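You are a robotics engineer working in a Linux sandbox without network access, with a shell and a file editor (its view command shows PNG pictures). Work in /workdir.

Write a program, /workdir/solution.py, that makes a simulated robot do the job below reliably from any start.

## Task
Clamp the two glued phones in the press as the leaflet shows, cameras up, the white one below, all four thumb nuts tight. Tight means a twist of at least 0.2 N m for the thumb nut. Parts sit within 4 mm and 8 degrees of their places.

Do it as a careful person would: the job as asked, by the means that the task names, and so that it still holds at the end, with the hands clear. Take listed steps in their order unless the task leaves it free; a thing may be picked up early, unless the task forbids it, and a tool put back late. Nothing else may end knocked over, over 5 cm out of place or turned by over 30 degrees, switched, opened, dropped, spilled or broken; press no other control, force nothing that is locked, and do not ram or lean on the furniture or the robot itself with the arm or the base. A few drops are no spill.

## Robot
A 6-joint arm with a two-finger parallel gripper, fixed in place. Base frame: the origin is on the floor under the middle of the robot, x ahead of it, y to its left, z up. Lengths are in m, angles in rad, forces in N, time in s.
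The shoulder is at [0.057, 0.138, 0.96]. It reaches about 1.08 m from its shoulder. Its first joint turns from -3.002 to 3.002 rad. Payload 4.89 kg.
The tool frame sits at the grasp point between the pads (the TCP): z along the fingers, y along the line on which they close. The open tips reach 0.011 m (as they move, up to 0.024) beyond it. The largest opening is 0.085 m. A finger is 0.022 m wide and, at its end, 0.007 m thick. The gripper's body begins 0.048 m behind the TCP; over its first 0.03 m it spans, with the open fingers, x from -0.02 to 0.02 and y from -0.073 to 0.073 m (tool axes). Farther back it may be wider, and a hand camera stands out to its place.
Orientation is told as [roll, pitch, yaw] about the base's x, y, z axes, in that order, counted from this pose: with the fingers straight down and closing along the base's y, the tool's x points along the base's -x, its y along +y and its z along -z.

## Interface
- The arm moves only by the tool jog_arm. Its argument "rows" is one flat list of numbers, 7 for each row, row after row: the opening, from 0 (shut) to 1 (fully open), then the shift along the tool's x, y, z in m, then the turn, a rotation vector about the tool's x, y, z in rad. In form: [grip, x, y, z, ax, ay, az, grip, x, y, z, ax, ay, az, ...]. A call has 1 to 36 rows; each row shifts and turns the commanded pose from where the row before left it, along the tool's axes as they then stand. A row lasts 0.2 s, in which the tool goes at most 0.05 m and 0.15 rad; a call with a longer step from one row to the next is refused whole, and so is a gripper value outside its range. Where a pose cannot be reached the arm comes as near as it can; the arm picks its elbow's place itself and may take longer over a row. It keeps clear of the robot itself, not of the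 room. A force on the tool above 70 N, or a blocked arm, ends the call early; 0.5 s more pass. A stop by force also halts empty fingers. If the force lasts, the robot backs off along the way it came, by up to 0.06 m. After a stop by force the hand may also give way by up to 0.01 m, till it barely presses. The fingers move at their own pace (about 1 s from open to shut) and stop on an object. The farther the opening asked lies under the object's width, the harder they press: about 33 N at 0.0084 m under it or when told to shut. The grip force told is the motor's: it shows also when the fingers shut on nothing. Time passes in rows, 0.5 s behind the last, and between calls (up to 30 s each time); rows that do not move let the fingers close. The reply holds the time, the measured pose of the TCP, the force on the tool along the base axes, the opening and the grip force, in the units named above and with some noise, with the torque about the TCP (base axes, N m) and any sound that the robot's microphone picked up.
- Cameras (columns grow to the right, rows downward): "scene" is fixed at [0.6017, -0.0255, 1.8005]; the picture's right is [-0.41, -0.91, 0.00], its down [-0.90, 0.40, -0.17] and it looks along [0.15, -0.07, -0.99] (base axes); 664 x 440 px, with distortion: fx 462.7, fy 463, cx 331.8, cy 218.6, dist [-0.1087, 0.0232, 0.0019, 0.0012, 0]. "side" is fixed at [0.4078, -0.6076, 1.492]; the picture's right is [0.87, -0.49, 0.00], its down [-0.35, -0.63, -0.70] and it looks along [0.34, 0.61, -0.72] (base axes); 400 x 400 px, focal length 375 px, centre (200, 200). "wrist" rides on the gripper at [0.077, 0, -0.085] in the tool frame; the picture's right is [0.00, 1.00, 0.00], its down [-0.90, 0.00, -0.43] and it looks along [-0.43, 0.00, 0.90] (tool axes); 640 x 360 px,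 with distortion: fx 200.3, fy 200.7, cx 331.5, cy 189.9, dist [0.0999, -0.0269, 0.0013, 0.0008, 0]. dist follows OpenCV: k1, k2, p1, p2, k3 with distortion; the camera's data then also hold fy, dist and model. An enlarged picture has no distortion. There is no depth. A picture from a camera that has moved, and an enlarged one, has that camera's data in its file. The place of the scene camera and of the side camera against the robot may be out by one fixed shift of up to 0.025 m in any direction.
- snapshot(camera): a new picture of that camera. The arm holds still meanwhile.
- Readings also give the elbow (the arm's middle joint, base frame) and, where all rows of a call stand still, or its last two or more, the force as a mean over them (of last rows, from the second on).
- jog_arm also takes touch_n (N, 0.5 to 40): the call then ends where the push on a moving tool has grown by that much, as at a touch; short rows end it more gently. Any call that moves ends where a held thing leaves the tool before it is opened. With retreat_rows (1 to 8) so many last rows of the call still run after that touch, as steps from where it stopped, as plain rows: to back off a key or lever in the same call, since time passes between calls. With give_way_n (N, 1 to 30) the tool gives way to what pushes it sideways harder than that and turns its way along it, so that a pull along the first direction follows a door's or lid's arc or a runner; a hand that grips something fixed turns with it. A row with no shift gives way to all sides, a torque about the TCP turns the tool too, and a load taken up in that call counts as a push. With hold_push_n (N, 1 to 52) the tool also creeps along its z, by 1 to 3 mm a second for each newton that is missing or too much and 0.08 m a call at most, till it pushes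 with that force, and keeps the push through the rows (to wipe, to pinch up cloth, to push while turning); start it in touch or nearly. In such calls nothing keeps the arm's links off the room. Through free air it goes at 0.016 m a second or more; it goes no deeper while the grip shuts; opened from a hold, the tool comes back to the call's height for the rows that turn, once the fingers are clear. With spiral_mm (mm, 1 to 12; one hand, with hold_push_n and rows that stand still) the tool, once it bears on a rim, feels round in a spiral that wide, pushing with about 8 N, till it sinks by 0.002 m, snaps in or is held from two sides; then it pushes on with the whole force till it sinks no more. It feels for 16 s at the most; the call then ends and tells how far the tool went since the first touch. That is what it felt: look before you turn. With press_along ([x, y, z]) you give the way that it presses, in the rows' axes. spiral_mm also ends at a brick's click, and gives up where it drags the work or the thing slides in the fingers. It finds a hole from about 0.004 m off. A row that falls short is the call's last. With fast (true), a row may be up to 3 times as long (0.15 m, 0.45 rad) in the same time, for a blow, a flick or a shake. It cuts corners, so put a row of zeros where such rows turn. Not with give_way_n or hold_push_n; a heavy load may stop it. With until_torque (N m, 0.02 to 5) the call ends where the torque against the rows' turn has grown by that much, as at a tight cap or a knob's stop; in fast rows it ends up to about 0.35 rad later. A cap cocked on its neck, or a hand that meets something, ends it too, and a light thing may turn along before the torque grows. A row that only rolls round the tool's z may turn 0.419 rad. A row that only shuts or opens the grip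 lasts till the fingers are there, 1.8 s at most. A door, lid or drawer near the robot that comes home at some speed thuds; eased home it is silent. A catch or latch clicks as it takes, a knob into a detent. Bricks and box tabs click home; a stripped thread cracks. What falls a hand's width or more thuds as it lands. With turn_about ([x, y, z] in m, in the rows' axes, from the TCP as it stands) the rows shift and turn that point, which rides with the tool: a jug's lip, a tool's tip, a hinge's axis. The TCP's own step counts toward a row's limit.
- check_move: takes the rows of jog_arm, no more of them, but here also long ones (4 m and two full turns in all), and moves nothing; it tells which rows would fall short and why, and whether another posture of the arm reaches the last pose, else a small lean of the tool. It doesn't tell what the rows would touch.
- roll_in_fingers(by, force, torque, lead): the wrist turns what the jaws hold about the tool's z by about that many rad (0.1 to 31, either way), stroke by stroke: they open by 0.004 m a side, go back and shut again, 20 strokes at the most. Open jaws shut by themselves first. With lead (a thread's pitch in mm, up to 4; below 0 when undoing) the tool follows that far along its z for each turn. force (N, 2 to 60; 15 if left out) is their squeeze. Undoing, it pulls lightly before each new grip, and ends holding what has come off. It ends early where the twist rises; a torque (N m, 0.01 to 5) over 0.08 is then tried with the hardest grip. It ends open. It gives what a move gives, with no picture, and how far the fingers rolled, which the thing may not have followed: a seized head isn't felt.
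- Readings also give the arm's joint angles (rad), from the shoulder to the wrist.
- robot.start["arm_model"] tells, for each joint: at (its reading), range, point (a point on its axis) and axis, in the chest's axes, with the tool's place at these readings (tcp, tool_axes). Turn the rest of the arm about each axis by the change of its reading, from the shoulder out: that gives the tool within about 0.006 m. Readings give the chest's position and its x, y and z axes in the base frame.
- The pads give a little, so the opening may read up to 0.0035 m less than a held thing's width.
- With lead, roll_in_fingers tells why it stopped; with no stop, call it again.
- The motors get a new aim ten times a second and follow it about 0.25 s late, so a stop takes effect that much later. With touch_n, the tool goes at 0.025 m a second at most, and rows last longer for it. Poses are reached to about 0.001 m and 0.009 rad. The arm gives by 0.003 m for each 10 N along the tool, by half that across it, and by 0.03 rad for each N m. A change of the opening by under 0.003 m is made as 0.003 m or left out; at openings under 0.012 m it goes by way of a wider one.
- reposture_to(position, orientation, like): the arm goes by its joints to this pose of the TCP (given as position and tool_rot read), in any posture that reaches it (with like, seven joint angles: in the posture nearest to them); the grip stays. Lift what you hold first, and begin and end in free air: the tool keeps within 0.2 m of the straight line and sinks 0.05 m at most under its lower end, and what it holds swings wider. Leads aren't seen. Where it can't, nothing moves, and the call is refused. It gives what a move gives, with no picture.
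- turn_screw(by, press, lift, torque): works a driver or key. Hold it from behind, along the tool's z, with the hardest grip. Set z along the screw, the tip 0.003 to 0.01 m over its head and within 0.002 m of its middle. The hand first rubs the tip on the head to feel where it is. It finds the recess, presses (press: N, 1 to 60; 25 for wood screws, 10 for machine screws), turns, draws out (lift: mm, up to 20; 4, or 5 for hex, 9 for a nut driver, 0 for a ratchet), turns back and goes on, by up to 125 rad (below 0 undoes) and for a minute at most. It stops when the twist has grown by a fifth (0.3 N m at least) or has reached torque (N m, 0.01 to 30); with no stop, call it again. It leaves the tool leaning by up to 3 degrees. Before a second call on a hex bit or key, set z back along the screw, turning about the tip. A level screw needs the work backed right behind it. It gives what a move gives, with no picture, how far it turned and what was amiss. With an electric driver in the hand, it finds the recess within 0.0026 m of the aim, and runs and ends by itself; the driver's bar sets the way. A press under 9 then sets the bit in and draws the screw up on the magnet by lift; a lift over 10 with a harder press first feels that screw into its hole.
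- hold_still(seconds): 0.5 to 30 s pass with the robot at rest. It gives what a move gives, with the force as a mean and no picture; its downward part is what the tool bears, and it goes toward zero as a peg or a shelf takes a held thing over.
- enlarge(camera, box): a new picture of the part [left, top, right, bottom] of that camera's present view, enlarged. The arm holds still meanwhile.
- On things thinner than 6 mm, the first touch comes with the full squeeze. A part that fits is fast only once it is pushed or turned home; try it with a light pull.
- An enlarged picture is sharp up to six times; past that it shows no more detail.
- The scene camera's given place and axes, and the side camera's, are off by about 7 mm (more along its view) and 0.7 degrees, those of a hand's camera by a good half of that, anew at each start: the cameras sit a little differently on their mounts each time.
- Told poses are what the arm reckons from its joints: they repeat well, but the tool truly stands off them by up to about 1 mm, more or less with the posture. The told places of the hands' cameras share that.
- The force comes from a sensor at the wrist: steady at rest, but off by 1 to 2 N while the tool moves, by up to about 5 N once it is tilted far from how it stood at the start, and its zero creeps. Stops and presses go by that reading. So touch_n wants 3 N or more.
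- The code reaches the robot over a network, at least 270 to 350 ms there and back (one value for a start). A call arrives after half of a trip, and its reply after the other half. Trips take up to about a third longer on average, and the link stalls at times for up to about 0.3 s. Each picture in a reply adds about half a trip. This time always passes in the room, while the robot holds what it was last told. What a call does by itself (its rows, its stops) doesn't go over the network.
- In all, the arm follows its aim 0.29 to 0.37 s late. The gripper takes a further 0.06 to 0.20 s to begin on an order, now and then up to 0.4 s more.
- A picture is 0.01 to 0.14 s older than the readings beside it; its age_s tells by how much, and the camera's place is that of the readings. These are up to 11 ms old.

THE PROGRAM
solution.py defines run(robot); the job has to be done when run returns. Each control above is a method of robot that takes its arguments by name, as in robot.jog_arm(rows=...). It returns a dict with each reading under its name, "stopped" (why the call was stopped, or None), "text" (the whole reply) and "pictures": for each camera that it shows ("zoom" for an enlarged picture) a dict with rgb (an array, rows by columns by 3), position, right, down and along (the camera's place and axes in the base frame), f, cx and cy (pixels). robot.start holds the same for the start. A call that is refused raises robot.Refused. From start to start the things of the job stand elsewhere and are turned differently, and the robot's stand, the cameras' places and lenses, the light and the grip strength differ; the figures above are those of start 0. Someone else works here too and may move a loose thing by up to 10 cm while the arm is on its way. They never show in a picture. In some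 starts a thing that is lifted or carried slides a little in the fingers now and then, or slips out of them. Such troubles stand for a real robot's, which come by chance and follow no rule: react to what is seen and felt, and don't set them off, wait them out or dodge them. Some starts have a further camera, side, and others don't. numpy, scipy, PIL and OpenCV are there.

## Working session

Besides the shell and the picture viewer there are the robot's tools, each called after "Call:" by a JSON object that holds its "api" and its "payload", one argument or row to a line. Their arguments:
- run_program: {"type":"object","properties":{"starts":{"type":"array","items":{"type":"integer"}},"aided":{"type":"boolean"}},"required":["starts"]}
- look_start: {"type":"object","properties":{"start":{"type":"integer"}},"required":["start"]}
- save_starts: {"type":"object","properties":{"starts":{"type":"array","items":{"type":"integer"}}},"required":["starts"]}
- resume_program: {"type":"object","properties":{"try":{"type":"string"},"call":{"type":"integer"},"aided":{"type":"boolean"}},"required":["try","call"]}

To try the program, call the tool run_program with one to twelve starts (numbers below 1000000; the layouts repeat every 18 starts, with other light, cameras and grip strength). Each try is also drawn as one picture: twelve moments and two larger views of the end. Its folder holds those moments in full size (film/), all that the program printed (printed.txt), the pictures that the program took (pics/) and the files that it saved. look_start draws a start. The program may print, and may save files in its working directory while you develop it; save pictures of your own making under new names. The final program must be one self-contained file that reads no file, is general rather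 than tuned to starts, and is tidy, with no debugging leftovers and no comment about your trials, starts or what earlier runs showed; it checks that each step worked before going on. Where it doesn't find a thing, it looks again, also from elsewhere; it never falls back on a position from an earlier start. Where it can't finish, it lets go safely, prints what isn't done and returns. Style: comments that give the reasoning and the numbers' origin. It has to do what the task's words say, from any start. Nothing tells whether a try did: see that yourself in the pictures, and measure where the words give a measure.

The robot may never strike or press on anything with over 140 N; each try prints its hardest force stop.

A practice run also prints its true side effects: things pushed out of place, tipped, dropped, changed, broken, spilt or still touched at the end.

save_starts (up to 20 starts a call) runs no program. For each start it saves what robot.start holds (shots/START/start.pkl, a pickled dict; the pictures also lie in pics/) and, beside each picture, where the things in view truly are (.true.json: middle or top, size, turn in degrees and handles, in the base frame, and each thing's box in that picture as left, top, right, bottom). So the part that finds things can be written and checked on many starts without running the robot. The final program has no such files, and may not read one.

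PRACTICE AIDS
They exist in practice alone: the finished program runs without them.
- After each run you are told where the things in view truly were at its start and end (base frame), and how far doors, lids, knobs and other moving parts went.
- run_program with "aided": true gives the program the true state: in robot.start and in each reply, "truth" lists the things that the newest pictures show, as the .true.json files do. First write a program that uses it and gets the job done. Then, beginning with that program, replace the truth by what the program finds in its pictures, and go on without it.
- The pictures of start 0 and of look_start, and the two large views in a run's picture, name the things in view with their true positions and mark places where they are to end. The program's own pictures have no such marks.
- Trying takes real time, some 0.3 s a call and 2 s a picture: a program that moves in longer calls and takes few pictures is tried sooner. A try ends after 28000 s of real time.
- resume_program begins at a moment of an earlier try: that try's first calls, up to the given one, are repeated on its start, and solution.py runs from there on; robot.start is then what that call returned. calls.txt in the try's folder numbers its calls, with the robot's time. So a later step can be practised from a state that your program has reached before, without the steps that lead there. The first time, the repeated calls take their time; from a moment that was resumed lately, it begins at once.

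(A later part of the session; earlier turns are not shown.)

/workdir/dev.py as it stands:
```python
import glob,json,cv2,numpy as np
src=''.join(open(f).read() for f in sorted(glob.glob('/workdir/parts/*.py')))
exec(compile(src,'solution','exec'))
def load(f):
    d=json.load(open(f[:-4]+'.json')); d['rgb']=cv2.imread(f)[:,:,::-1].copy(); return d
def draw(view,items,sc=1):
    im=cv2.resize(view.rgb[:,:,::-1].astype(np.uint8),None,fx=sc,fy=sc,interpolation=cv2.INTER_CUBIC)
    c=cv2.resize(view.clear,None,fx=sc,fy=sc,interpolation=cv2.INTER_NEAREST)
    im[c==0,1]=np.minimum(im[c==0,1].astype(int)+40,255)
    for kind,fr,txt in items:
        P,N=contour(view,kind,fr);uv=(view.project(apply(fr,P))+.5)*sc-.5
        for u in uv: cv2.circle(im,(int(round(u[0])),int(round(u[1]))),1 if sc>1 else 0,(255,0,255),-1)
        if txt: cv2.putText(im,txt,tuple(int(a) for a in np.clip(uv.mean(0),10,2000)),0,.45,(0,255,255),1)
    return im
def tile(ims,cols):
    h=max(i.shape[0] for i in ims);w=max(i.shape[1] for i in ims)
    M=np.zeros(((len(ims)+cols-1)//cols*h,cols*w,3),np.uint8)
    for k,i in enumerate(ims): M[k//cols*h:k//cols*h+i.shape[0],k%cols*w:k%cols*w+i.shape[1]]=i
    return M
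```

Call:
{"api": "run_program", "payload": {
  "starts": [54,55,57,58,59,60,62,63,66,68,69,70],
  "aided": true
}}

```text
start 54: the program ran to its end; ended at 1236 s after 577 calls; force stops 0; side effects: none; picture: runs/033_start54/film.png
truly, at the start (base frame, m): silicone pad middle [0.687, 0.254, 0.734], turned 86.0 degrees; glued phone middle [0.688, -0.105, 0.735], turned 82.0 degrees; silicone pad middle [0.792, 0.148, 0.734], turned -90.0 degrees; glued phone middle [0.746, -0.265, 0.735], turned -107.0 degrees; silicone pad middle [0.893, 0.294, 0.734], turned 10.0 degrees; press plate middle [0.94, -0.259, 0.746], turned -59.0 degrees; stop pin middle [0.945, 0.195, 0.761], turned -90.0 degrees; stop pin middle [0.945, 0.155, 0.761], turned -90.0 degrees; buffer sleeve middle [1.078, 0.204, 0.737], turned 178.0 degrees; buffer sleeve middle [0.623, -0.308, 0.737], turned -13.0 degrees; buffer sleeve middle [0.913, 0.099, 0.737], turned -9.0 degrees; buffer sleeve middle [0.712, 0.008, 0.737], turned -59.0 degrees; thumb nut middle [0.643, 0.057, 0.737], turned -98.0 degrees; thumb nut middle [0.625, 0.0, 0.737], turned 107.0 degrees; thumb nut middle [0.925, -0.037, 0.737], turned 130.0 degrees; thumb nut middle [0.661, -0.242, 0.737], turned -171.0 degrees
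truly, at the end (base frame, m): silicone pad middle [0.839, -0.028, 0.752], turned 90.0 degrees; glued phone middle [0.839, -0.03, 0.76], turned -90.0 degrees; silicone pad middle [0.839, -0.028, 0.769], turned -89.0 degrees; glued phone middle [0.84, -0.03, 0.778], turned -90.0 degrees; silicone pad middle [0.84, -0.029, 0.787], turned -90.0 degrees; press plate middle [0.841, -0.03, 0.807], turned -90.0 degrees; stop pin middle [0.84, -0.099, 0.763], turned -168.0 degrees; stop pin middle [0.839, 0.041, 0.763], turned -90.0 degrees; buffer sleeve middle [0.807, -0.078, 0.806], turned 163.0 degrees; buffer sleeve middle [0.873, -0.077, 0.806], turned 18.0 degrees; buffer sleeve middle [0.873, 0.018, 0.806], turned -22.0 degrees; buffer sleeve middle [0.805, 0.019, 0.806], turned -68.0 degrees; thumb nut middle [0.806, 0.018, 0.821], turned 65.0 degrees; thumb nut middle [0.873, -0.077, 0.82], turned 12.0 degrees; thumb nut middle [0.925, -0.037, 0.737], turned 130.0 degrees; thumb nut middle [0.661, -0.242, 0.737], turned -171.0 degrees
The phones are clamped and all four nuts are tight.
real 1463 sim 1236

start 55: the program ran to its end; ended at 325 s after 166 calls; force stops 0; side effects: none; picture: runs/033_start55/film.png
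truly, at the start (base frame, m): silicone pad middle [0.611, 0.192, 0.734], turned 180.0 degrees; glued phone middle [0.624, -0.224, 0.735], turned -94.0 degrees; silicone pad middle [0.727, 0.151, 0.734], turned -93.0 degrees; glued phone middle [0.72, -0.251, 0.735], turned 97.0 degrees; silicone pad middle [0.737, 0.325, 0.734], turned -172.0 degrees; press plate middle [0.851, -0.264, 0.746], turned -69.0 degrees; stop pin middle [0.895, 0.195, 0.761], turned -90.0 degrees; stop pin middle [0.895, 0.155, 0.761], turned -90.0 degrees; buffer sleeve middle [0.822, 0.132, 0.737], turned 92.0 degrees; buffer sleeve middle [0.582, -0.072, 0.737], turned -141.0 degrees; buffer sleeve middle [0.864, 0.099, 0.737], turned 16.0 degrees; buffer sleeve middle [0.644, 0.122, 0.737], turned 96.0 degrees; thumb nut middle [0.652, -0.009, 0.737], turned 46.0 degrees; thumb nut middle [0.581, 0.27, 0.737], turned 10.0 degrees; thumb nut middle [0.583, 0.066, 0.737], turned -137.0 degrees; thumb nut middle [0.686, -0.115, 0.737], turned -90.0 degrees
truly, at the end (base frame, m): silicone pad middle [0.79, -0.029, 0.752], turned 90.0 degrees; glued phone middle [0.79, -0.03, 0.761], turned -90.0 degrees; silicone pad middle [0.79, -0.029, 0.77], turned -90.0 degrees; glued phone middle [0.79, -0.029, 0.779], turned -90.0 degrees; silicone pad middle [0.8, 0.391, 0.734], turned -171.0 degrees; press plate middle [0.851, -0.264, 0.746], turned -69.0 degrees; stop pin middle [0.79, -0.099, 0.763], turned -100.0 degrees; stop pin middle [0.79, 0.04, 0.763], turned -89.0 degrees; buffer sleeve middle [0.822, 0.132, 0.737], turned 92.0 degrees; buffer sleeve middle [0.582, -0.072, 0.737], turned -141.0 degrees; buffer sleeve middle [0.864, 0.099, 0.737], turned 16.0 degrees; buffer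 sleeve middle [0.644, 0.122, 0.737], turned 96.0 degrees; thumb nut middle [0.652, -0.009, 0.737], turned 46.0 degrees; thumb nut middle [0.581, 0.27, 0.737], turned 10.0 degrees; thumb nut middle [0.583, 0.066, 0.737], turned -137.0 degrees; thumb nut middle [0.686, -0.115, 0.737], turned -90.0 degrees
Not finished: there is no room to grip a silicone pad. Left to do: fit 1 x silicone pad, fit 1 x press plate, fit 4 x buffer sleeve, fit 4 x thumb nut, tighten 4 x thumb nut.
real 404 sim 325

start 57: the program ran to its end; ended at 865 s after 455 calls; force stops 0; side effects: none; picture: runs/033_start57/film.png
truly, at the start (base frame, m): silicone pad middle [0.62, 0.109, 0.734], turned -77.0 degrees; glued phone middle [0.615, -0.415, 0.735], turned -97.0 degrees; silicone pad middle [0.712, 0.037, 0.734], turned -85.0 degrees; glued phone middle [0.718, -0.393, 0.735], turned -84.0 degrees; silicone pad middle [0.916, 0.161, 0.734], turned -9.0 degrees; press plate middle [0.848, -0.423, 0.746], turned 29.0 degrees; stop pin middle [0.895, 0.045, 0.761], turned -90.0 degrees; stop pin middle [0.895, 0.005, 0.761], turned -90.0 degrees; buffer sleeve middle [0.563, -0.319, 0.737], turned -37.0 degrees; buffer sleeve middle [0.693, -0.068, 0.737], turned -88.0 degrees; buffer sleeve middle [0.824, 0.034, 0.737], turned 28.0 degrees; buffer sleeve middle [0.918, -0.3, 0.737], turned 7.0 degrees; thumb nut middle [0.641, -0.002, 0.737], turned -97.0 degrees; thumb nut middle [0.687, -0.17, 0.737], turned -154.0 degrees; thumb nut middle [0.587, -0.176, 0.737], turned -78.0 degrees; thumb nut middle [0.677, -0.278, 0.737], turned 117.0 degrees
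truly, at the end (base frame, m): silicone pad middle [0.79, -0.18, 0.752], turned -90.0 degrees; glued phone middle [0.79, -0.178, 0.76], turned -90.0 degrees; silicone pad middle [0.791, -0.181, 0.769], turned -90.0 degrees; glued phone middle [0.79, -0.18, 0.778], turned -90.0 degrees; silicone pad middle [0.791, -0.179, 0.787], turned -90.0 degrees; press plate middle [0.791, -0.18, 0.807], turned 90.0 degrees; stop pin middle [0.79, -0.25, 0.763], turned -90.0 degrees; stop pin middle [0.791, -0.11, 0.763], turned -101.0 degrees; buffer sleeve middle [0.756, -0.132, 0.806], turned 116.0 degrees; buffer sleeve middle [0.824, -0.228, 0.806], turned -81.0 degrees; buffer sleeve middle [0.824, -0.132, 0.806], turned 17.0 degrees; buffer sleeve middle [0.756, -0.228, 0.806], turned 8.0 degrees; thumb nut middle [0.757, -0.132, 0.82], turned 100.0 degrees; thumb nut middle [0.687, -0.17, 0.737], turned -154.0 degrees; thumb nut middle [0.824, -0.228, 0.82], turned 132.0 degrees; thumb nut middle [0.677, -0.278, 0.737], turned 117.0 degrees
The phones are clamped and all four nuts are tight.
real 1142 sim 865

start 58: the program ran to its end; ended at 843 s after 431 calls; force stops 0; side effects: none; picture: runs/033_start58/film.png
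truly, at the start (base frame, m): silicone pad middle [0.494, -0.423, 0.734], turned 116.0 degrees; glued phone middle [0.231, -0.626, 0.735], turned -131.0 degrees; silicone pad middle [0.61, -0.331, 0.734], turned -108.0 degrees; glued phone middle [0.311, -0.693, 0.735], turned -141.0 degrees; silicone pad middle [0.686, -0.485, 0.734], turned -140.0 degrees; press plate middle [0.35, -0.808, 0.746], turned -123.0 degrees; stop pin middle [0.735, -0.53, 0.761], turned -135.0 degrees; stop pin middle [0.707, -0.559, 0.761], turned -135.0 degrees; buffer sleeve middle [0.395, -0.6, 0.737], turned 58.0 degrees; buffer sleeve middle [0.339, -0.457, 0.737], turned -126.0 degrees; buffer sleeve middle [0.398, -0.886, 0.737], turned -2.0 degrees; buffer sleeve middle [0.134, -0.684, 0.737], turned -60.0 degrees; thumb nut middle [0.596, -0.465, 0.737], turned 150.0 degrees; thumb nut middle [0.377, -0.538, 0.737], turned -100.0 degrees; thumb nut middle [0.519, -0.756, 0.737], turned 104.0 degrees; thumb nut middle [0.406, -0.487, 0.737], turned -23.0 degrees
truly, at the end (base frame, m): silicone pad middle [0.502, -0.615, 0.752], turned 45.0 degrees; glued phone middle [0.503, -0.615, 0.76], turned -135.0 degrees; silicone pad middle [0.502, -0.615, 0.769], turned -135.0 degrees; glued phone middle [0.503, -0.616, 0.778], turned -135.0 degrees; silicone pad middle [0.503, -0.615, 0.787], turned -135.0 degrees; press plate middle [0.502, -0.615, 0.807], turned -136.0 degrees; stop pin middle [0.452, -0.664, 0.763], turned -146.0 degrees; stop pin middle [0.552, -0.565, 0.763], turned -145.0 degrees; buffer sleeve middle [0.513, -0.557, 0.806], turned 66.0 degrees; buffer sleeve middle [0.492, -0.673, 0.806], turned -120.0 degrees; buffer sleeve middle [0.445, -0.626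, 0.806], turned 10.0 degrees; buffer sleeve middle [0.56, -0.605, 0.806], turned -26.0 degrees; thumb nut middle [0.596, -0.465, 0.737], turned 150.0 degrees; thumb nut middle [0.512, -0.557, 0.82], turned 61.0 degrees; thumb nut middle [0.519, -0.756, 0.737], turned 104.0 degrees; thumb nut middle [0.492, -0.673, 0.82], turned -74.0 degrees
The phones are clamped and all four nuts are tight.
real 1116 sim 843

start 59: the program ran to its end; ended at 758 s after 387 calls; force stops 0; side effects: none; picture: runs/033_start59/film.png
truly, at the start (base frame, m): silicone pad middle [0.612, 0.097, 0.734], turned -108.0 degrees; glued phone middle [0.599, -0.304, 0.735], turned -65.0 degrees; silicone pad middle [0.722, 0.075, 0.734], turned -84.0 degrees; glued phone middle [0.705, -0.337, 0.735], turned -89.0 degrees; silicone pad middle [0.831, 0.099, 0.734], turned -90.0 degrees; press plate middle [0.848, -0.341, 0.746], turned -98.0 degrees; stop pin middle [0.895, 0.095, 0.761], turned -90.0 degrees; stop pin middle [0.895, 0.055, 0.761], turned -90.0 degrees; buffer sleeve middle [0.755, 0.219, 0.737], turned -90.0 degrees; buffer sleeve middle [0.888, -0.161, 0.737], turned -121.0 degrees; buffer sleeve middle [0.669, -0.177, 0.737], turned -10.0 degrees; buffer sleeve middle [0.694, -0.223, 0.737], turned 11.0 degrees; thumb nut middle [0.699, -0.136, 0.737], turned -88.0 degrees; thumb nut middle [0.647, -0.063, 0.737], turned -124.0 degrees; thumb nut middle [0.587, -0.142, 0.737], turned 40.0 degrees; thumb nut middle [0.901, -0.219, 0.737], turned 28.0 degrees
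truly, at the end (base frame, m): silicone pad middle [0.789, -0.128, 0.752], turned -90.0 degrees; glued phone middle [0.789, -0.128, 0.76], turned -90.0 degrees; silicone pad middle [0.789, -0.128, 0.769], turned -90.0 degrees; glued phone middle [0.79, -0.127, 0.778], turned -90.0 degrees; silicone pad middle [0.79, -0.129, 0.787], turned -89.0 degrees; press plate middle [0.791, -0.13, 0.807], turned -90.0 degrees; stop pin middle [0.79, -0.2, 0.763], turned -89.0 degrees; stop pin middle [0.79, -0.059, 0.763], turned -101.0 degrees; buffer sleeve middle [0.823, -0.082, 0.806], turned -113.0 degrees; buffer sleeve middle [0.756, -0.177, 0.806], turned -142.0 degrees; buffer sleeve middle [0.824, -0.178, 0.806], turned -9.0 degrees; buffer sleeve middle [0.756, -0.081, 0.806], turned 9.0 degrees; thumb nut middle [0.699, -0.136, 0.737], turned -88.0 degrees; thumb nut middle [0.756, -0.082, 0.821], turned -169.0 degrees; thumb nut middle [0.823, -0.178, 0.82], turned 130.0 degrees; thumb nut middle [0.901, -0.219, 0.737], turned 28.0 degrees
The phones are clamped and all four nuts are tight.
real 1099 sim 758

start 60: the program ran to its end; ended at 880 s after 426 calls; force stops 0; side effects: none; picture: runs/033_start60/film.png
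truly, at the start (base frame, m): silicone pad middle [0.556, 0.214, 0.734], turned -57.0 degrees; glued phone middle [0.563, -0.27, 0.735], turned -55.0 degrees; silicone pad middle [0.717, 0.283, 0.734], turned 4.0 degrees; glued phone middle [0.68, -0.205, 0.735], turned -95.0 degrees; silicone pad middle [0.973, 0.25, 0.734], turned 100.0 degrees; press plate middle [0.804, -0.232, 0.746], turned -116.0 degrees; stop pin middle [0.845, 0.195, 0.761], turned -90.0 degrees; stop pin middle [0.845, 0.155, 0.761], turned -90.0 degrees; buffer sleeve middle [0.689, 0.145, 0.737], turned 19.0 degrees; buffer sleeve middle [0.764, 0.091, 0.737], turned 145.0 degrees; buffer sleeve middle [0.567, -0.076, 0.737], turned -54.0 degrees; buffer sleeve middle [0.652, -0.339, 0.737], turned 96.0 degrees; thumb nut middle [0.57, 0.014, 0.737], turned 131.0 degrees; thumb nut middle [0.644, 0.097, 0.737], turned -134.0 degrees; thumb nut middle [0.664, 0.199, 0.737], turned -98.0 degrees; thumb nut middle [0.614, -0.094, 0.737], turned 164.0 degrees
truly, at the end (base frame, m): silicone pad middle [0.74, -0.03, 0.752], turned -90.0 degrees; glued phone middle [0.74, -0.03, 0.76], turned -90.0 degrees; silicone pad middle [0.741, -0.03, 0.769], turned -90.0 degrees; glued phone middle [0.74, -0.03, 0.778], turned -91.0 degrees; silicone pad middle [0.74, -0.031, 0.787], turned 90.0 degrees; press plate middle [0.74, -0.031, 0.807], turned -90.0 degrees; stop pin middle [0.74, -0.1, 0.763], turned -100.0 degrees; stop pin middle [0.74, 0.04, 0.763], turned -89.0 degrees; buffer sleeve middle [0.706, 0.019, 0.806], turned 7.0 degrees; buffer sleeve middle [0.706, -0.078, 0.806], turned 133.0 degrees; buffer sleeve middle [0.773, -0.078, 0.806], turned -37.0 degrees; buffer sleeve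 middle [0.773, 0.018, 0.806], turned 130.0 degrees; thumb nut middle [0.773, -0.078, 0.82], turned -154.0 degrees; thumb nut middle [0.644, 0.097, 0.737], turned -134.0 degrees; thumb nut middle [0.664, 0.199, 0.737], turned -98.0 degrees; thumb nut middle [0.706, 0.018, 0.821], turned 72.0 degrees
The phones are clamped and all four nuts are tight.
real 1174 sim 880

start 62: the program ran to its end; ended at 1470 s after 668 calls; force stops 0; side effects: none; picture: runs/033_start62/film.png
truly, at the start (base frame, m): silicone pad middle [0.663, 0.301, 0.734], turned -50.0 degrees; glued phone middle [0.514, -0.233, 0.735], turned -107.0 degrees; silicone pad middle [0.868, 0.296, 0.734], turned 72.0 degrees; glued phone middle [0.622, -0.235, 0.735], turned -91.0 degrees; silicone pad middle [0.565, 0.061, 0.734], turned 81.0 degrees; press plate middle [0.743, -0.224, 0.746], turned -120.0 degrees; stop pin middle [0.795, 0.195, 0.761], turned -90.0 degrees; stop pin middle [0.795, 0.155, 0.761], turned -90.0 degrees; buffer sleeve middle [0.656, 0.117, 0.737], turned -95.0 degrees; buffer sleeve middle [0.594, -0.126, 0.737], turned -100.0 degrees; buffer sleeve middle [0.762, 0.086, 0.737], turned 96.0 degrees; buffer sleeve middle [0.704, -0.343, 0.737], turned 134.0 degrees; thumb nut middle [0.674, 0.169, 0.737], turned -145.0 degrees; thumb nut middle [0.489, 0.135, 0.737], turned 14.0 degrees; thumb nut middle [0.492, -0.078, 0.737], turned 26.0 degrees; thumb nut middle [0.58, -0.071, 0.737], turned -76.0 degrees
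truly, at the end (base frame, m): silicone pad middle [0.689, -0.028, 0.769], turned -90.0 degrees; glued phone middle [0.69, -0.029, 0.76], turned -90.0 degrees; silicone pad middle [0.689, -0.029, 0.787], turned 90.0 degrees; glued phone middle [0.689, -0.03, 0.778], turned -90.0 degrees; silicone pad middle [0.689, -0.03, 0.752], turned 90.0 degrees; press plate middle [0.69, -0.029, 0.807], turned -90.0 degrees; stop pin middle [0.69, -0.1, 0.763], turned 173.0 degrees; stop pin middle [0.689, 0.041, 0.763], turned -101.0 degrees; buffer sleeve middle [0.655, 0.019, 0.806], turned -112.0 degrees; buffer sleeve middle [0.723, -0.077, 0.806], turned -90.0 degrees; buffer sleeve middle [0.723, 0.019, 0.806], turned 85.0 degrees; buffer sleeve middle [0.655, -0.077, 0.806], turned 150.0 degrees; thumb nut middle [0.674, 0.169, 0.737], turned -145.0 degrees; thumb nut middle [0.655, 0.018, 0.821], turned 10.0 degrees; thumb nut middle [0.723, -0.078, 0.82], turned 23.0 degrees; thumb nut middle [0.58, -0.071, 0.737], turned -76.0 degrees
The phones are clamped and all four nuts are tight.
real 1624 sim 1470

start 63: the program ran to its end; ended at 1413 s after 631 calls; force stops 0; side effects: none; picture: runs/033_start63/film.png
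truly, at the start (base frame, m): silicone pad middle [0.626, 0.199, 0.734], turned -172.0 degrees; glued phone middle [0.592, -0.373, 0.735], turned -87.0 degrees; silicone pad middle [0.67, 0.075, 0.734], turned -88.0 degrees; glued phone middle [0.688, -0.322, 0.735], turned -87.0 degrees; silicone pad middle [0.767, 0.062, 0.734], turned -98.0 degrees; press plate middle [0.803, -0.332, 0.746], turned -2.0 degrees; stop pin middle [0.845, 0.095, 0.761], turned -90.0 degrees; stop pin middle [0.845, 0.055, 0.761], turned -90.0 degrees; buffer sleeve middle [0.545, 0.017, 0.737], turned 30.0 degrees; buffer sleeve middle [0.555, -0.05, 0.737], turned 89.0 degrees; buffer sleeve middle [0.596, 0.013, 0.737], turned -163.0 degrees; buffer sleeve middle [0.608, 0.123, 0.737], turned -112.0 degrees; thumb nut middle [0.596, -0.173, 0.737], turned -25.0 degrees; thumb nut middle [0.592, -0.256, 0.737], turned 22.0 degrees; thumb nut middle [0.616, -0.078, 0.737], turned 52.0 degrees; thumb nut middle [0.523, -0.102, 0.737], turned 122.0 degrees
truly, at the end (base frame, m): silicone pad middle [0.739, -0.13, 0.752], turned -90.0 degrees; glued phone middle [0.74, -0.128, 0.76], turned -90.0 degrees; silicone pad middle [0.74, -0.129, 0.769], turned -90.0 degrees; glued phone middle [0.74, -0.131, 0.778], turned -90.0 degrees; silicone pad middle [0.74, -0.129, 0.787], turned -90.0 degrees; press plate middle [0.74, -0.13, 0.807], turned -90.0 degrees; stop pin middle [0.74, -0.2, 0.763], turned -89.0 degrees; stop pin middle [0.74, -0.059, 0.763], turned 6.0 degrees; buffer sleeve middle [0.774, -0.178, 0.806], turned 18.0 degrees; buffer sleeve middle [0.707, -0.082, 0.806], turned 88.0 degrees; buffer sleeve middle [0.774, -0.082, 0.806], turned -155.0 degrees; buffer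 sleeve middle [0.707, -0.177, 0.806], turned -143.0 degrees; thumb nut middle [0.596, -0.173, 0.737], turned -25.0 degrees; thumb nut middle [0.592, -0.256, 0.737], turned 22.0 degrees; thumb nut middle [0.707, -0.082, 0.821], turned -116.0 degrees; thumb nut middle [0.773, -0.178, 0.821], turned -83.0 degrees
The phones are clamped and all four nuts are tight.
real 1547 sim 1413

start 66: the program ran to its end; ended at 648 s after 342 calls; force stops 0; side effects: none; picture: runs/033_start66/film.png
truly, at the start (base frame, m): silicone pad middle [0.611, 0.253, 0.734], turned 115.0 degrees; glued phone middle [0.581, -0.206, 0.735], turned -84.0 degrees; silicone pad middle [0.979, 0.219, 0.734], turned -21.0 degrees; glued phone middle [0.667, -0.304, 0.735], turned -93.0 degrees; silicone pad middle [0.736, 0.201, 0.734], turned 79.0 degrees; press plate middle [0.787, -0.305, 0.746], turned -104.0 degrees; stop pin middle [0.845, 0.145, 0.761], turned -90.0 degrees; stop pin middle [0.845, 0.105, 0.761], turned -90.0 degrees; buffer sleeve middle [0.591, -0.084, 0.737], turned -85.0 degrees; buffer sleeve middle [0.645, -0.104, 0.737], turned -56.0 degrees; buffer sleeve middle [0.592, 0.041, 0.737], turned -25.0 degrees; buffer sleeve middle [0.837, -0.14, 0.737], turned 165.0 degrees; thumb nut middle [0.651, 0.131, 0.737], turned 3.0 degrees; thumb nut middle [0.785, 0.094, 0.737], turned 74.0 degrees; thumb nut middle [0.69, 0.063, 0.737], turned 29.0 degrees; thumb nut middle [0.522, -0.343, 0.737], turned 44.0 degrees
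truly, at the end (base frame, m): silicone pad middle [0.739, -0.08, 0.752], turned 90.0 degrees; glued phone middle [0.74, -0.08, 0.761], turned -90.0 degrees; silicone pad middle [0.739, -0.081, 0.788], turned -90.0 degrees; glued phone middle [0.739, -0.082, 0.779], turned -90.0 degrees; silicone pad middle [0.74, -0.08, 0.77], turned 90.0 degrees; press plate middle [0.74, -0.08, 0.807], turned -90.0 degrees; stop pin middle [0.74, -0.151, 0.763], turned -101.0 degrees; stop pin middle [0.739, -0.01, 0.763], turned -90.0 degrees; buffer sleeve middle [0.705, -0.031, 0.806], turned -68.0 degrees; buffer sleeve middle [0.772, -0.032, 0.807], turned -23.0 degrees; buffer sleeve middle [0.773, -0.127, 0.806], turned -31.0 degrees; buffer sleeve middle [0.705, -0.128, 0.806], turned -161.0 degrees; thumb nut middle [0.706, -0.032, 0.821], turned 147.0 degrees; thumb nut middle [0.785, 0.094, 0.737], turned 74.0 degrees; thumb nut middle [0.69, 0.063, 0.737], turned 29.0 degrees; thumb nut middle [0.773, -0.128, 0.821], turned 87.0 degrees
The phones are clamped and all four nuts are tight.
real 952 sim 648

start 68: the program ran to its end; ended at 1508 s after 686 calls; force stops 0; side effects: none; picture: runs/033_start68/film.png
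truly, at the start (base frame, m): silicone pad middle [0.692, 0.066, 0.734], turned -95.0 degrees; glued phone middle [0.662, -0.303, 0.735], turned 126.0 degrees; silicone pad middle [0.82, 0.052, 0.734], turned -91.0 degrees; glued phone middle [0.768, -0.321, 0.735], turned -89.0 degrees; silicone pad middle [0.907, 0.214, 0.734], turned -169.0 degrees; press plate middle [0.874, -0.376, 0.746], turned -85.0 degrees; stop pin middle [0.945, 0.095, 0.761], turned -90.0 degrees; stop pin middle [0.945, 0.055, 0.761], turned -90.0 degrees; buffer sleeve middle [0.933, -0.141, 0.737], turned 60.0 degrees; buffer sleeve middle [0.614, -0.037, 0.737], turned 114.0 degrees; buffer sleeve middle [0.777, 0.192, 0.737], turned 24.0 degrees; buffer sleeve middle [0.966, -0.429, 0.737], turned 106.0 degrees; thumb nut middle [0.693, -0.066, 0.737], turned -81.0 degrees; thumb nut middle [0.739, -0.19, 0.737], turned -133.0 degrees; thumb nut middle [0.689, -0.125, 0.737], turned -125.0 degrees; thumb nut middle [0.685, -0.182, 0.737], turned 113.0 degrees
truly, at the end (base frame, m): silicone pad middle [0.84, -0.129, 0.752], turned -89.0 degrees; glued phone middle [0.84, -0.129, 0.76], turned -90.0 degrees; silicone pad middle [0.84, -0.129, 0.769], turned -90.0 degrees; glued phone middle [0.84, -0.129, 0.778], turned -90.0 degrees; silicone pad middle [0.84, -0.129, 0.787], turned 90.0 degrees; press plate middle [0.841, -0.129, 0.807], turned -90.0 degrees; stop pin middle [0.84, -0.2, 0.763], turned -90.0 degrees; stop pin middle [0.839, -0.059, 0.763], turned -101.0 degrees; buffer sleeve middle [0.874, -0.082, 0.806], turned 55.0 degrees; buffer sleeve middle [0.874, -0.177, 0.806], turned 120.0 degrees; buffer sleeve middle [0.806, -0.081, 0.806], turned 7.0 degrees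; buffer sleeve middle [0.807, -0.178, 0.806], turned 161.0 degrees; thumb nut middle [0.874, -0.178, 0.82], turned 36.0 degrees; thumb nut middle [0.739, -0.19, 0.737], turned -133.0 degrees; thumb nut middle [0.806, -0.082, 0.821], turned -169.0 degrees; thumb nut middle [0.685, -0.182, 0.737], turned 113.0 degrees
The phones are clamped and all four nuts are tight.
real 1729 sim 1508

start 69: the program ran to its end; ended at 1420 s after 649 calls; force stops 0; side effects: none; picture: runs/033_start69/film.png
truly, at the start (base frame, m): silicone pad middle [0.585, 0.254, 0.734], turned -92.0 degrees; glued phone middle [0.559, -0.207, 0.735], turned -83.0 degrees; silicone pad middle [0.668, 0.22, 0.734], turned -88.0 degrees; glued phone middle [0.642, -0.213, 0.735], turned -93.0 degrees; silicone pad middle [0.762, 0.247, 0.734], turned -74.0 degrees; press plate middle [0.787, -0.17, 0.746], turned -104.0 degrees; stop pin middle [0.845, 0.245, 0.761], turned -90.0 degrees; stop pin middle [0.845, 0.205, 0.761], turned -90.0 degrees; buffer sleeve middle [0.581, 0.155, 0.737], turned 109.0 degrees; buffer sleeve middle [0.712, -0.293, 0.737], turned -103.0 degrees; buffer sleeve middle [0.512, 0.284, 0.737], turned 73.0 degrees; buffer sleeve middle [0.788, 0.142, 0.737], turned -161.0 degrees; thumb nut middle [0.549, 0.03, 0.737], turned 163.0 degrees; thumb nut middle [0.569, -0.073, 0.737], turned -99.0 degrees; thumb nut middle [0.614, 0.108, 0.737], turned -98.0 degrees; thumb nut middle [0.518, -0.087, 0.737], turned 2.0 degrees
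truly, at the end (base frame, m): silicone pad middle [0.739, 0.021, 0.752], turned -90.0 degrees; glued phone middle [0.74, 0.02, 0.76], turned -90.0 degrees; silicone pad middle [0.74, 0.02, 0.769], turned -90.0 degrees; glued phone middle [0.74, 0.02, 0.778], turned -91.0 degrees; silicone pad middle [0.74, 0.021, 0.787], turned -91.0 degrees; press plate middle [0.741, 0.021, 0.807], turned -90.0 degrees; stop pin middle [0.74, -0.05, 0.763], turned -101.0 degrees; stop pin middle [0.74, 0.091, 0.763], turned -101.0 degrees; buffer sleeve middle [0.707, 0.069, 0.806], turned 78.0 degrees; buffer sleeve middle [0.774, 0.067, 0.806], turned -79.0 degrees; buffer sleeve middle [0.774, -0.028, 0.806], turned 41.0 degrees; buffer sleeve middle [0.707, -0.027, 0.806], turned -180.0 degrees; thumb nut middle [0.707, 0.068, 0.82], turned 69.0 degrees; thumb nut middle [0.569, -0.073, 0.737], turned -99.0 degrees; thumb nut middle [0.614, 0.108, 0.737], turned -98.0 degrees; thumb nut middle [0.774, -0.028, 0.82], turned -4.0 degrees
The phones are clamped and all four nuts are tight.
real 1662 sim 1420

start 70: the program ran to its end; ended at 1124 s after 528 calls; force stops 0; side effects: none; picture: runs/033_start70/film.png
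truly, at the start (base frame, m): silicone pad middle [0.619, 0.184, 0.734], turned -90.0 degrees; glued phone middle [0.631, -0.368, 0.735], turned -107.0 degrees; silicone pad middle [0.669, 0.029, 0.734], turned 91.0 degrees; glued phone middle [0.728, -0.359, 0.735], turned -86.0 degrees; silicone pad middle [0.963, 0.195, 0.734], turned 94.0 degrees; press plate middle [0.83, -0.383, 0.746], turned -91.0 degrees; stop pin middle [0.895, 0.095, 0.761], turned -90.0 degrees; stop pin middle [0.895, 0.055, 0.761], turned -90.0 degrees; buffer sleeve middle [0.603, 0.074, 0.737], turned -42.0 degrees; buffer sleeve middle [0.677, -0.23, 0.737], turned -118.0 degrees; buffer sleeve middle [0.669, -0.068, 0.737], turned 116.0 degrees; buffer sleeve middle [0.631, -0.069, 0.737], turned -94.0 degrees; thumb nut middle [0.889, -0.116, 0.737], turned 104.0 degrees; thumb nut middle [0.7, -0.133, 0.737], turned -111.0 degrees; thumb nut middle [0.691, -0.186, 0.737], turned -174.0 degrees; thumb nut middle [0.62, -0.169, 0.737], turned 117.0 degrees
truly, at the end (base frame, m): silicone pad middle [0.789, -0.129, 0.752], turned -90.0 degrees; glued phone middle [0.791, -0.13, 0.76], turned -90.0 degrees; silicone pad middle [0.789, -0.129, 0.769], turned 90.0 degrees; glued phone middle [0.789, -0.131, 0.778], turned -90.0 degrees; silicone pad middle [0.789, -0.129, 0.787], turned 90.0 degrees; press plate middle [0.789, -0.131, 0.807], turned -90.0 degrees; stop pin middle [0.789, -0.2, 0.763], turned -90.0 degrees; stop pin middle [0.79, -0.06, 0.763], turned -101.0 degrees; buffer sleeve middle [0.823, -0.178, 0.806], turned -65.0 degrees; buffer sleeve middle [0.757, -0.178, 0.806], turned -56.0 degrees; buffer sleeve middle [0.823, -0.082, 0.806], turned 116.0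 degrees; buffer sleeve middle [0.756, -0.082, 0.806], turned -98.0 degrees; thumb nut middle [0.889, -0.116, 0.737], turned 104.0 degrees; thumb nut middle [0.756, -0.082, 0.821], turned 161.0 degrees; thumb nut middle [0.695, -0.188, 0.737], turned -177.0 degrees; thumb nut middle [0.823, -0.178, 0.82], turned -23.0 degrees
The phones are clamped and all four nuts are tight.
real 1369 sim 1124
```

```bash
cd /workdir; grep -v hypothesis runs/033_start55/log.txt | awk '$1>215' | cut -c1-200 | uniq -c | head -60; ls runs/033_start55 runs/033_start55/film; cat parts/50_room.py
```

```text
      1  217.8 === mount green phone real 280
      1  236.3    lens [0.82 0.96 1.13 1.13 0.52]
      1  236.3 examined green phone [0. 0.] score 0.86 at [-1.2  0.3 49.9] lean 0 s023 TRUTH off [-1.  1. -1.] tilt 0
      1  236.3 fell into its seat
      1  241.4 pin check 0.89 tint 0.95 lean 0.6 [0.5 0.2] s024 TRUTH off [-1.  1. -1.] tilt 0
      1  247.7 pin check 0.91 tint 0.99 lean 0.5 [-0.5 -0.2] s025 TRUTH off [-1. -1. -1.] tilt 0
      1  247.7 === mount silicone pad real 314
      1  247.7   best of 118 (0.2s) cost 0.0/15.8 gap 33.3 yaw/lean 7.0 [0. 0. 0.] spare 0.177 j6 0.14 w 55.0 True
      1  251.7 sight silicone pad 0.71 [-0.5 -0.7  0.4] [0.  0.  0.3] s026
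      1  251.7   best of 110 (0.2s) cost 0.0/15.5 gap 34.0 yaw/lean 7.0 [0. 0. 0.] spare 0.178 j6 0.14 w 55.0 True
      1  258.8 sight silicone pad 0.0 [0. 0. 0.] [0. 0. 0.] s027
      1  258.8 === mount silicone pad real 327
      1  281.8 examined silicone pad [-355.  -53.] score 0.88 at [-420.6   10.2    4. ] lean 0 s028 TRUTH off [-0.  0. -1.] tilt 0
      1  310.3 examined silicone pad [-421.   10.] score 0.98 at [-420.4   10.     4.8] lean 0 s029 TRUTH off [-1. -0. -1.] tilt 0
      1  310.3   best of 16360: none
     10  310.3   best of 114: none
      1  321.7 FINAL (epad,-1,1,23,0) (phone,0,1,32,0) (ppin,-70,1,34,0) (ppin,69,1,34,0) (epad,-1,1,41,0) (phone,-1,1,50,0)
runs/033_start55:
calls.txt
film
film.png
log.txt
pics
printed.txt
s001_base.jpg
s002_base.jpg
s003_base.jpg
s004_base.jpg
s005_see_stop_pin.jpg
s006_see_stop_pin.jpg
s007_held_stop_pin.jpg
s008_see_stop_pin.jpg
s009_see_stop_pin.jpg
s010_held_stop_pin.jpg
s011_see_silicone_pad.jpg
s012_see_silicone_pad.jpg
s013_held_silicone_pad.jpg
s014_see_white_phone.jpg
s015_see_white_phone.jpg
s016_held_white_phone.jpg
s017_see_silicone_pad.jpg
s018_see_silicone_pad.jpg
s019_held_silicone_pad.jpg
s020_see_green_phone.jpg
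s021_see_green_phone.jpg
s022_held_green_phone.jpg
s023.pkl
s023_found.jpg
s024_pin.jpg
s025_pin.jpg
s026_see_silicone_pad.jpg
s027_see_silicone_pad.jpg
s028.pkl
s028_found.jpg
s029.pkl
s029_found.jpg
solution.py

runs/033_start55/film:
00_0s.png
01_15s.png
02_43s.png
03_63s.png
04_87s.png
05_106s.png
06_135s.png
07_160s.png
08_200s.png
09_241s.png
10_305s.png
11_325s.png
# ---------------------------------------------------------------- room for the hand

FINGER_HALF_WIDTH = 11 * MM
FINGER_PLAY = 9 * MM                 # the fingers open by this much round a part
PUSH_GAP = 6 * MM                    # the fingers come down this far behind what they push
HOUSING_RADIUS = 60 * MM             # of the wrist's joints
MAX_LEAN = 60.5 * DEG                # beyond it the hand's body would meet the bench

# A pose of the hand with a cost for being less than ideal. `width` is what lies between the
# fingers; a `square` grasp holds a part by its sides, so that its pose is known afterwards.
Option = namedtuple("Option", "hand cost width square", defaults=[True])


def finger_sections(width):
    """Cuts through one finger as (z, half x, inner y, outer y), from the tip backwards."""
    tip, inner = tip_reach(width), width / 2
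    return [(tip, FINGER_HALF_WIDTH, inner, inner + 7.5 * MM),
            (tip - 20 * MM, FINGER_HALF_WIDTH, inner, inner + 12 * MM),
            (tip - 40 * MM, 14 * MM, inner, inner + 22 * MM),
            (-48 * MM, 20 * MM, inner, inner + 31 * MM)]


@lru_cache(maxsize=64)
def hand_cloud(width):
    """Points on the hand, with the room that the fingers need to open from `width`."""
    cuts = np.array(finger_sections(width)) + [0, 0, 0, FINGER_PLAY / 2]
    body = in_mm((-48, 20, 0, 0), (-78, 30, 0, 73), (-110, 40, 0, 60), (-200, 45, 0, 45))
    body[0, 3] = cuts[-1, 3]
    points = []
    for sections, across in ((cuts, 3), (body, 9)):
        for a, b in zip(sections, sections[1:]):
            for z, half, inner, outer in np.linspace(a, b, 4):
                points += [(x, side * y, z) for x in np.linspace(-half, half, 5)
                           for y in np.linspace(inner, outer, across) for side in (1, -1)]
    camera = product(in_mm(50, 65, 80, 97), in_mm(-20, -7, 7, 20), in_mm(-110, -90, -72))
    return np.unique(np.round(points + list(camera), 6), axis=0)


def clearances(points, solids):
    """The distance from each (pose, size) to each point; below zero inside."""
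    frames, sizes = (np.array(column) for column in zip(*solids))
    local = (points - frames[:, None, :3, 3]) @ frames[:, :3, :3]
    x, y, z = local.transpose(2, 0, 1)
    half_x, half_y, half_z = sizes.T[..., None] / 2
    beside = np.where(half_x == half_y, np.hypot(x, y) - half_x,
                      np.maximum(np.abs(x) - half_x, np.abs(y) - half_y))
    return np.maximum(beside, np.abs(z - half_z) - half_z)


def grasps(part):
    """Poses of the hand round an upright part.

    A leaning hand reaches farther, but mostly has to set the part down and take it anew.
    """
    kind, frame = part.kind, part.frame
    if kind.round or kind is PLATE:
        yaws, offsets = np.arange(36) * 10 * DEG, [0]
    else:
        yaws, offsets = yaw_of(frame) + np.array([0, np.pi]), in_mm(0, -10, 10, -20, 20)
    for yaw, tilt in product(yaws, np.arange(-45, 46, 5) * DEG):
        axes = hand_pose((0, 0, 0), yaw, (0, tilt, 0))[:3, :3]
        # The lower corner of a leaning finger comes near the part's middle.
        slope = axes[2, 0]
        x = -np.clip(12 * MM * slope, -7 * MM, 7 * MM)
        height = kind.tip_height + (FINGER_HALF_WIDTH - abs(x)) * abs(slope)
        for offset in offsets:
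            spot = apply(frame, [offset, 0, height]) - axes @ [x, 0, tip_reach(kind.width)]
            cost = 6 * (abs(tilt) > DEG) + 15 * abs(tilt) + abs(offset) / (6 * MM)
            yield Option(pose(spot, axes), cost, kind.width)


def pinches(kind):
    """Where a part can be held: the points, the line of closing and the width, in its frame."""
    length, width, height = kind.size
    if kind.round or kind is PLATE:
        heights = {PIN: in_mm(9, 27, 45), PLATE: [20 * MM]}.get(kind, [kind.middle[2]])
        for yaw in np.arange(12) * 15 * DEG:
            yield [z * UP for z in heights], heading(yaw), kind.width
    else:
        along = in_mm(0, -20, 20, -38, 38, -54, 54)
        yield [(x, 0, height / 2) for x in along], heading(np.pi / 2), kind.width
    if kind.round:
        yield [height / 2 * UP], UP, height
    else:
        x, y = length / 2 - 9 * MM, width / 2 - 7 * MM
        yield [(i * x, j * y, height / 2) for i in (-1, -0.5, 0, 0.5, 1) for j in (-1, 0, 1)
               if abs(i) == 1 or j], UP, height


def grasps_anyhow(part):
    """Poses of the hand round a part in any pose.

    Best are those that lean little, and from which little more lean sets the part upright.
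    """
    kind, frame = part.kind, part.frame
    for points, line, width in pinches(kind):
        by_faces = line is UP
        start = heading(0) if by_faces else -UP
        # Flat sides may be met askew; the fingers then turn the part or hold it by its edges.
        skews = [0] if kind.round or (kind is PLATE and not by_faces) else [0, -12, 12, -24, 24]
        for side, angle, skew in product((1, -1), np.arange(48) * 7.5 * DEG, np.array(skews) * DEG):
            y, z = side * line, turn(line * angle) @ start
            axes = frame[:3, :3] @ np.c_[np.cross(y, z), y, z] @ turn([skew, 0, 0])
            lean, slant = hand_lean(axes), np.arccos(np.clip(-z[2], -1, 1))
            if lean > MAX_LEAN or (kind is PLATE and not by_faces and slant > MAX_LEAN):
                continue
            over = kind.reversible and slant > np.pi / 2
            cost = (3 * (lean ** 2 + (np.pi - slant if over else slant) ** 2) / (45 * DEG) ** 2
                    + abs(skew) / (3 * DEG) + 4 * (by_faces or skew != 0))
            span = round(width + 24 * MM * abs(np.sin(skew)), 4)
            for point, depth, x in product(points, in_mm(2.5, 5, 9), in_mm(0, -4, 4, -8, 8)):
                if by_faces and not kind.round and (x or depth < 4 * MM):
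                    continue
                # A pin is best held near the end that will be its top.
                aside = (abs(point[2] - (9 if over else 45) * MM) / (4 * MM) if kind is PIN
                         else abs(point[0]) / (12 * MM))
                tip = tip_reach(span) - depth - width / 2 * abs(np.sin(skew))
                yield Option(pose(apply(frame, point) - axes @ [x, 0, tip], axes),
                             cost + aside + (x / (5 * MM)) ** 2 + (10 * MM / depth) ** 2 / 5,
                             span, not (by_faces or skew))


def rests(part, width):
    """Poses of the hand that put the held part down at the origin, as upright as may be.

    Given with each is the lean that is left to the part, from which it falls onto its foot.
    """
    kind = part.kind
    righting = turn_between(-UP, part.frame[:3, 2])
    slant = np.linalg.norm(righting)
    # Chamfers and the nut's narrow collar make the round parts tip over sooner than a box.
    margin = (19 if kind.round else 12) * DEG
    tipping = max(np.arctan(kind.size[1] / kind.size[2]) - margin, 1 * DEG)
    # If it cannot be righted in one go, it is laid on its side or its back at a free spot.
    for left in [*np.arange(0, tipping, 7.5 * DEG), *[np.pi / 2] * int(kind.round), np.pi]:
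        if abs(slant - left) < MAX_LEAN:
            hand = pose(axes=DOWN @ turn(-righting * (1 - left / max(slant, 1e-9))))
            load = apply(hand, part.outline())
            gap = max(0, load[:, 2].min() - apply(hand, hand_cloud(width))[:, 2].min() + 1 * MM)
            hand = shifted(hand, -np.r_[load[:, :2].mean(0), load[:, 2].min() - gap])
            cost = left / (6 * DEG) + 2 * (hand_lean(hand) / (45 * DEG)) ** 2 + gap / (2 * MM)
            for yaw in np.arange(24) * 15 * DEG:
                yield Option(flat(0, 0, 0, yaw) @ hand, cost, width)


def pushes(points, way, spacing):
    """Poses of the hand behind a thing, given by its points, that is to be pushed a level way."""
    low, high = points[:, 2].min(), points[:, 2].max()
    behind = np.r_[points[:, :2].mean(0), low + 2.5 * MM]
    behind += way * ((points @ way).min() - behind @ way - PUSH_GAP)
    for side, tilt, y in product((1, -1), np.arange(-45, 46, 5) * DEG, in_mm(0, -4, 4)):
        hand = hand_pose((0, 0, 0), np.arctan2(side * way[1], side * way[0]), (0, tilt, 0))
        cloud = apply(hand, hand_cloud(spacing))
        lowest = cloud[:, 2].min()
        front = (cloud[cloud[:, 2] < lowest + high - low] @ way).max()
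        yield Option(shifted(hand, behind - front * way - lowest * UP + y * hand[:3, 1]),
                     10 * abs(tilt) + abs(y) / MM, spacing)
```

View /workdir/runs/033_start55/film.png

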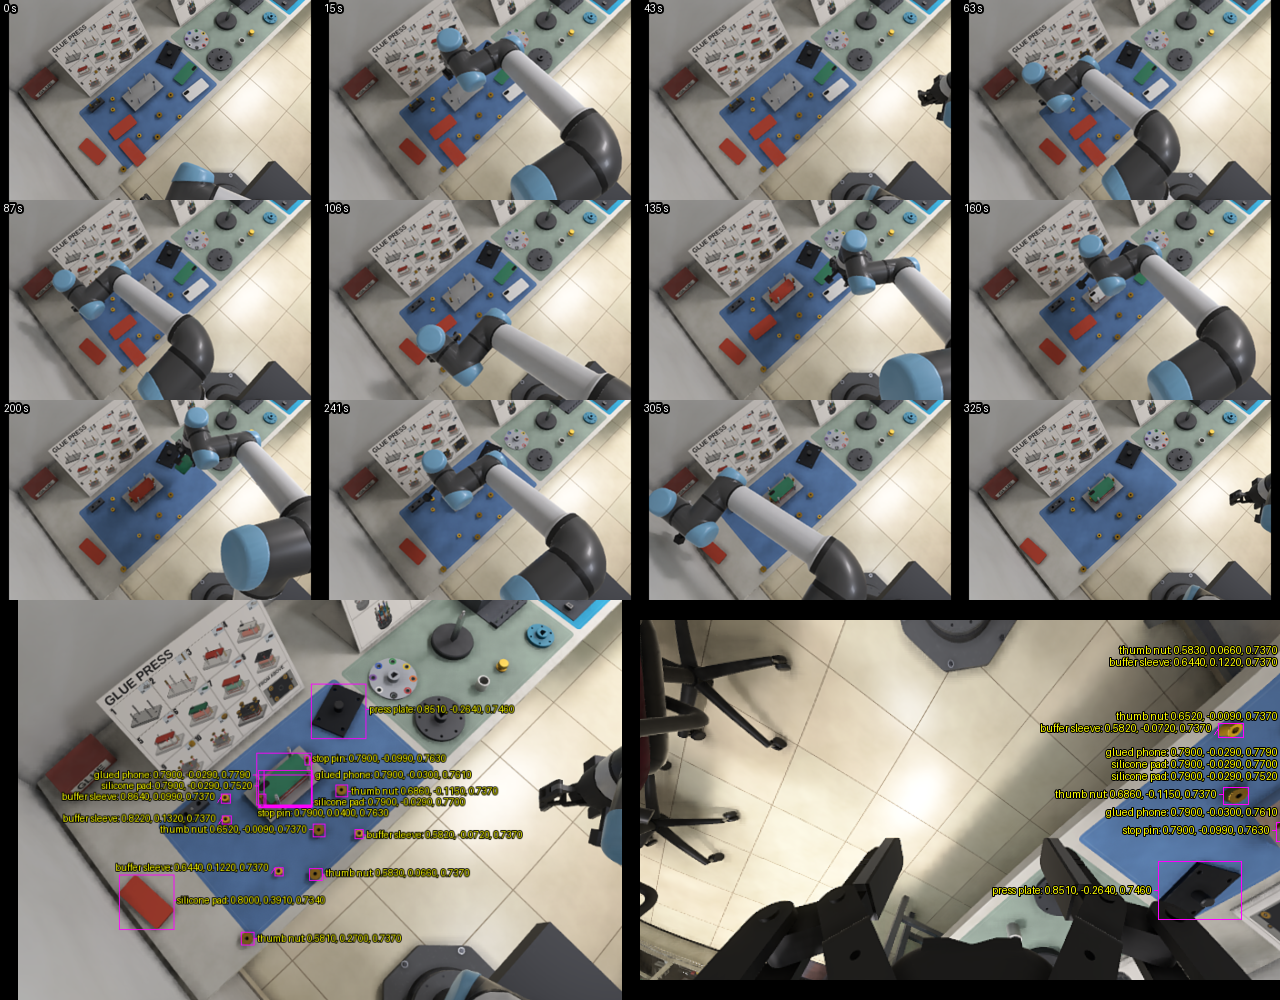

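View /workdir/runs/033_start55/s029_found.jpg

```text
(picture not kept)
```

```bash
cd /workdir && ls runs/033_start55/pics | tail -20; sed -n 1,40p t21.py; cat runs/033_start55/calls.txt | tail -32
```

```text
176_zoom.json
176_zoom.png
178_zoom.json
178_zoom.png
180_zoom.json
180_zoom.png
184_zoom.json
184_zoom.png
186_zoom.json
186_zoom.png
188_zoom.json
188_zoom.png
191_zoom.json
191_zoom.png
194_zoom.json
194_zoom.png
195_wrist.json
195_wrist.png
198_scene.json
198_scene.png
# offline check of make_out on dumped searches
import sys,pickle,time,os
from dev import *
import dev
V='-v' in sys.argv
dev.log=(lambda *a:print(*a)) if V else (lambda *a:None)
KN={k.name:k for k in [*KIT,RACK]}
def case(f):
    d=pickle.load(open(f,'rb')); kind=KN[d['kind']]
    views=[]
    for v in d['views']:
        w=View.__new__(View); w.__dict__.update(v); w.rgb=w.rgb.astype(np.float32); w.soft=cv2.GaussianBlur(w.rgb,(0,0),.8); views.append(w)
    b=Bench.__new__(Bench); b.press=d['press']; b.mat=d['mat']; b.level=b.press[2,3]; b.surroundings=d['surroundings']
    b.rack=Part(RACK,d['rack']) if d['rack'] is not None else None
    b.loose=[Part(KN[n],fr,s) for n,fr,s in d['loose']]; b.mounted=[Part(KN[n],fr,s) for n,fr,s in d['mounted']]
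    return d,kind,views,b
def one(f):
    d,kind,views,b=case(f)
    mat=apply(b.press,list(product(*b.mat.T,[0])))
    seats=d.get('seats')
    if seats is None:
        h=BASE_SIZE[2]+sum(p.kind.size[2] for p in b.mounted if not p.kind.round)
        seats=[b.press@pose(x) for x in PIN_HOLES] if kind is PIN else [b.press@flat(*x,h+(kind is NUT)*14*MM) for x in STUDS] if kind.round else [b.press@flat(0,0,h)]
        seats=[x for x in seats if not any(p.kind is kind and np.linalg.norm((p.frame-x)[:3,3])<2*MM for p in b.mounted)]
    seats=seats+b.rack_seats()*(kind is PIN)
    t0=time.time(); score,part=make_out(views,Space(views,kind,d['spot'],b.known(),b.solids(),mat),kind,seats)
    things=[t for t in d['truth'] or [] if kind.name.split()[-1] in str(t.get('name'))]
    c=apply(part.frame,UP*max(z+s[2] for z,s in kind.blocks)/2)
    t=min(things,key=lambda t:np.linalg.norm(t['centre']-c)) if things else dict(centre=c*0,tilt=0)
    off=(c-t['centre'])/MM; lean=lean_of(part.frame)/DEG; tt=t.get('tilt') or 0
    if kind.reversible: tt=min(tt,180-tt)
    ok=np.abs(off).max()<3.1 and abs(lean-tt)<4.5
    tag='ok  ' if ok and score>.45 else 'LOW ' if ok else 'BAD ' if score>.4 else 'none'
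    return f"{tag} {f[5:]:24s} {kind.name:14s} {score:.2f} off {np.round(off)} lean {lean:.0f}/{tt} {time.time()-t0:.1f}s"
if __name__=='__main__':
    fs=[a for a in sys.argv[1:] if a.endswith('.pkl')]
    if V: [print(one(f)) for f in fs]
    else:
        from multiprocessing import Pool
        cv2.setNumThreads(1)
135 257.0 s jog_arm
136 258.8 s jog_arm
137 259.2 s enlarge
138 262.0 s jog_arm
139 263.6 s jog_arm
140 267.8 s jog_arm
141 268.2 s enlarge
142 270.9 s jog_arm
143 271.3 s enlarge
144 274.1 s jog_arm
145 274.4 s enlarge
146 278.3 s jog_arm
147 278.6 s enlarge
148 281.8 s jog_arm
149 282.1 s enlarge
150 285.9 s jog_arm
151 294.1 s jog_arm
152 294.4 s enlarge
153 297.2 s jog_arm
154 297.6 s enlarge
155 300.4 s jog_arm
156 300.8 s enlarge
157 304.6 s jog_arm
158 304.9 s enlarge
159 307.1 s jog_arm
160 310.3 s jog_arm
161 310.6 s enlarge
162 315.8 s snapshot
163 321.7 s jog_arm
164 322.0 s snapshot
165 323.4 s jog_arm
166 324.6 s jog_arm
```

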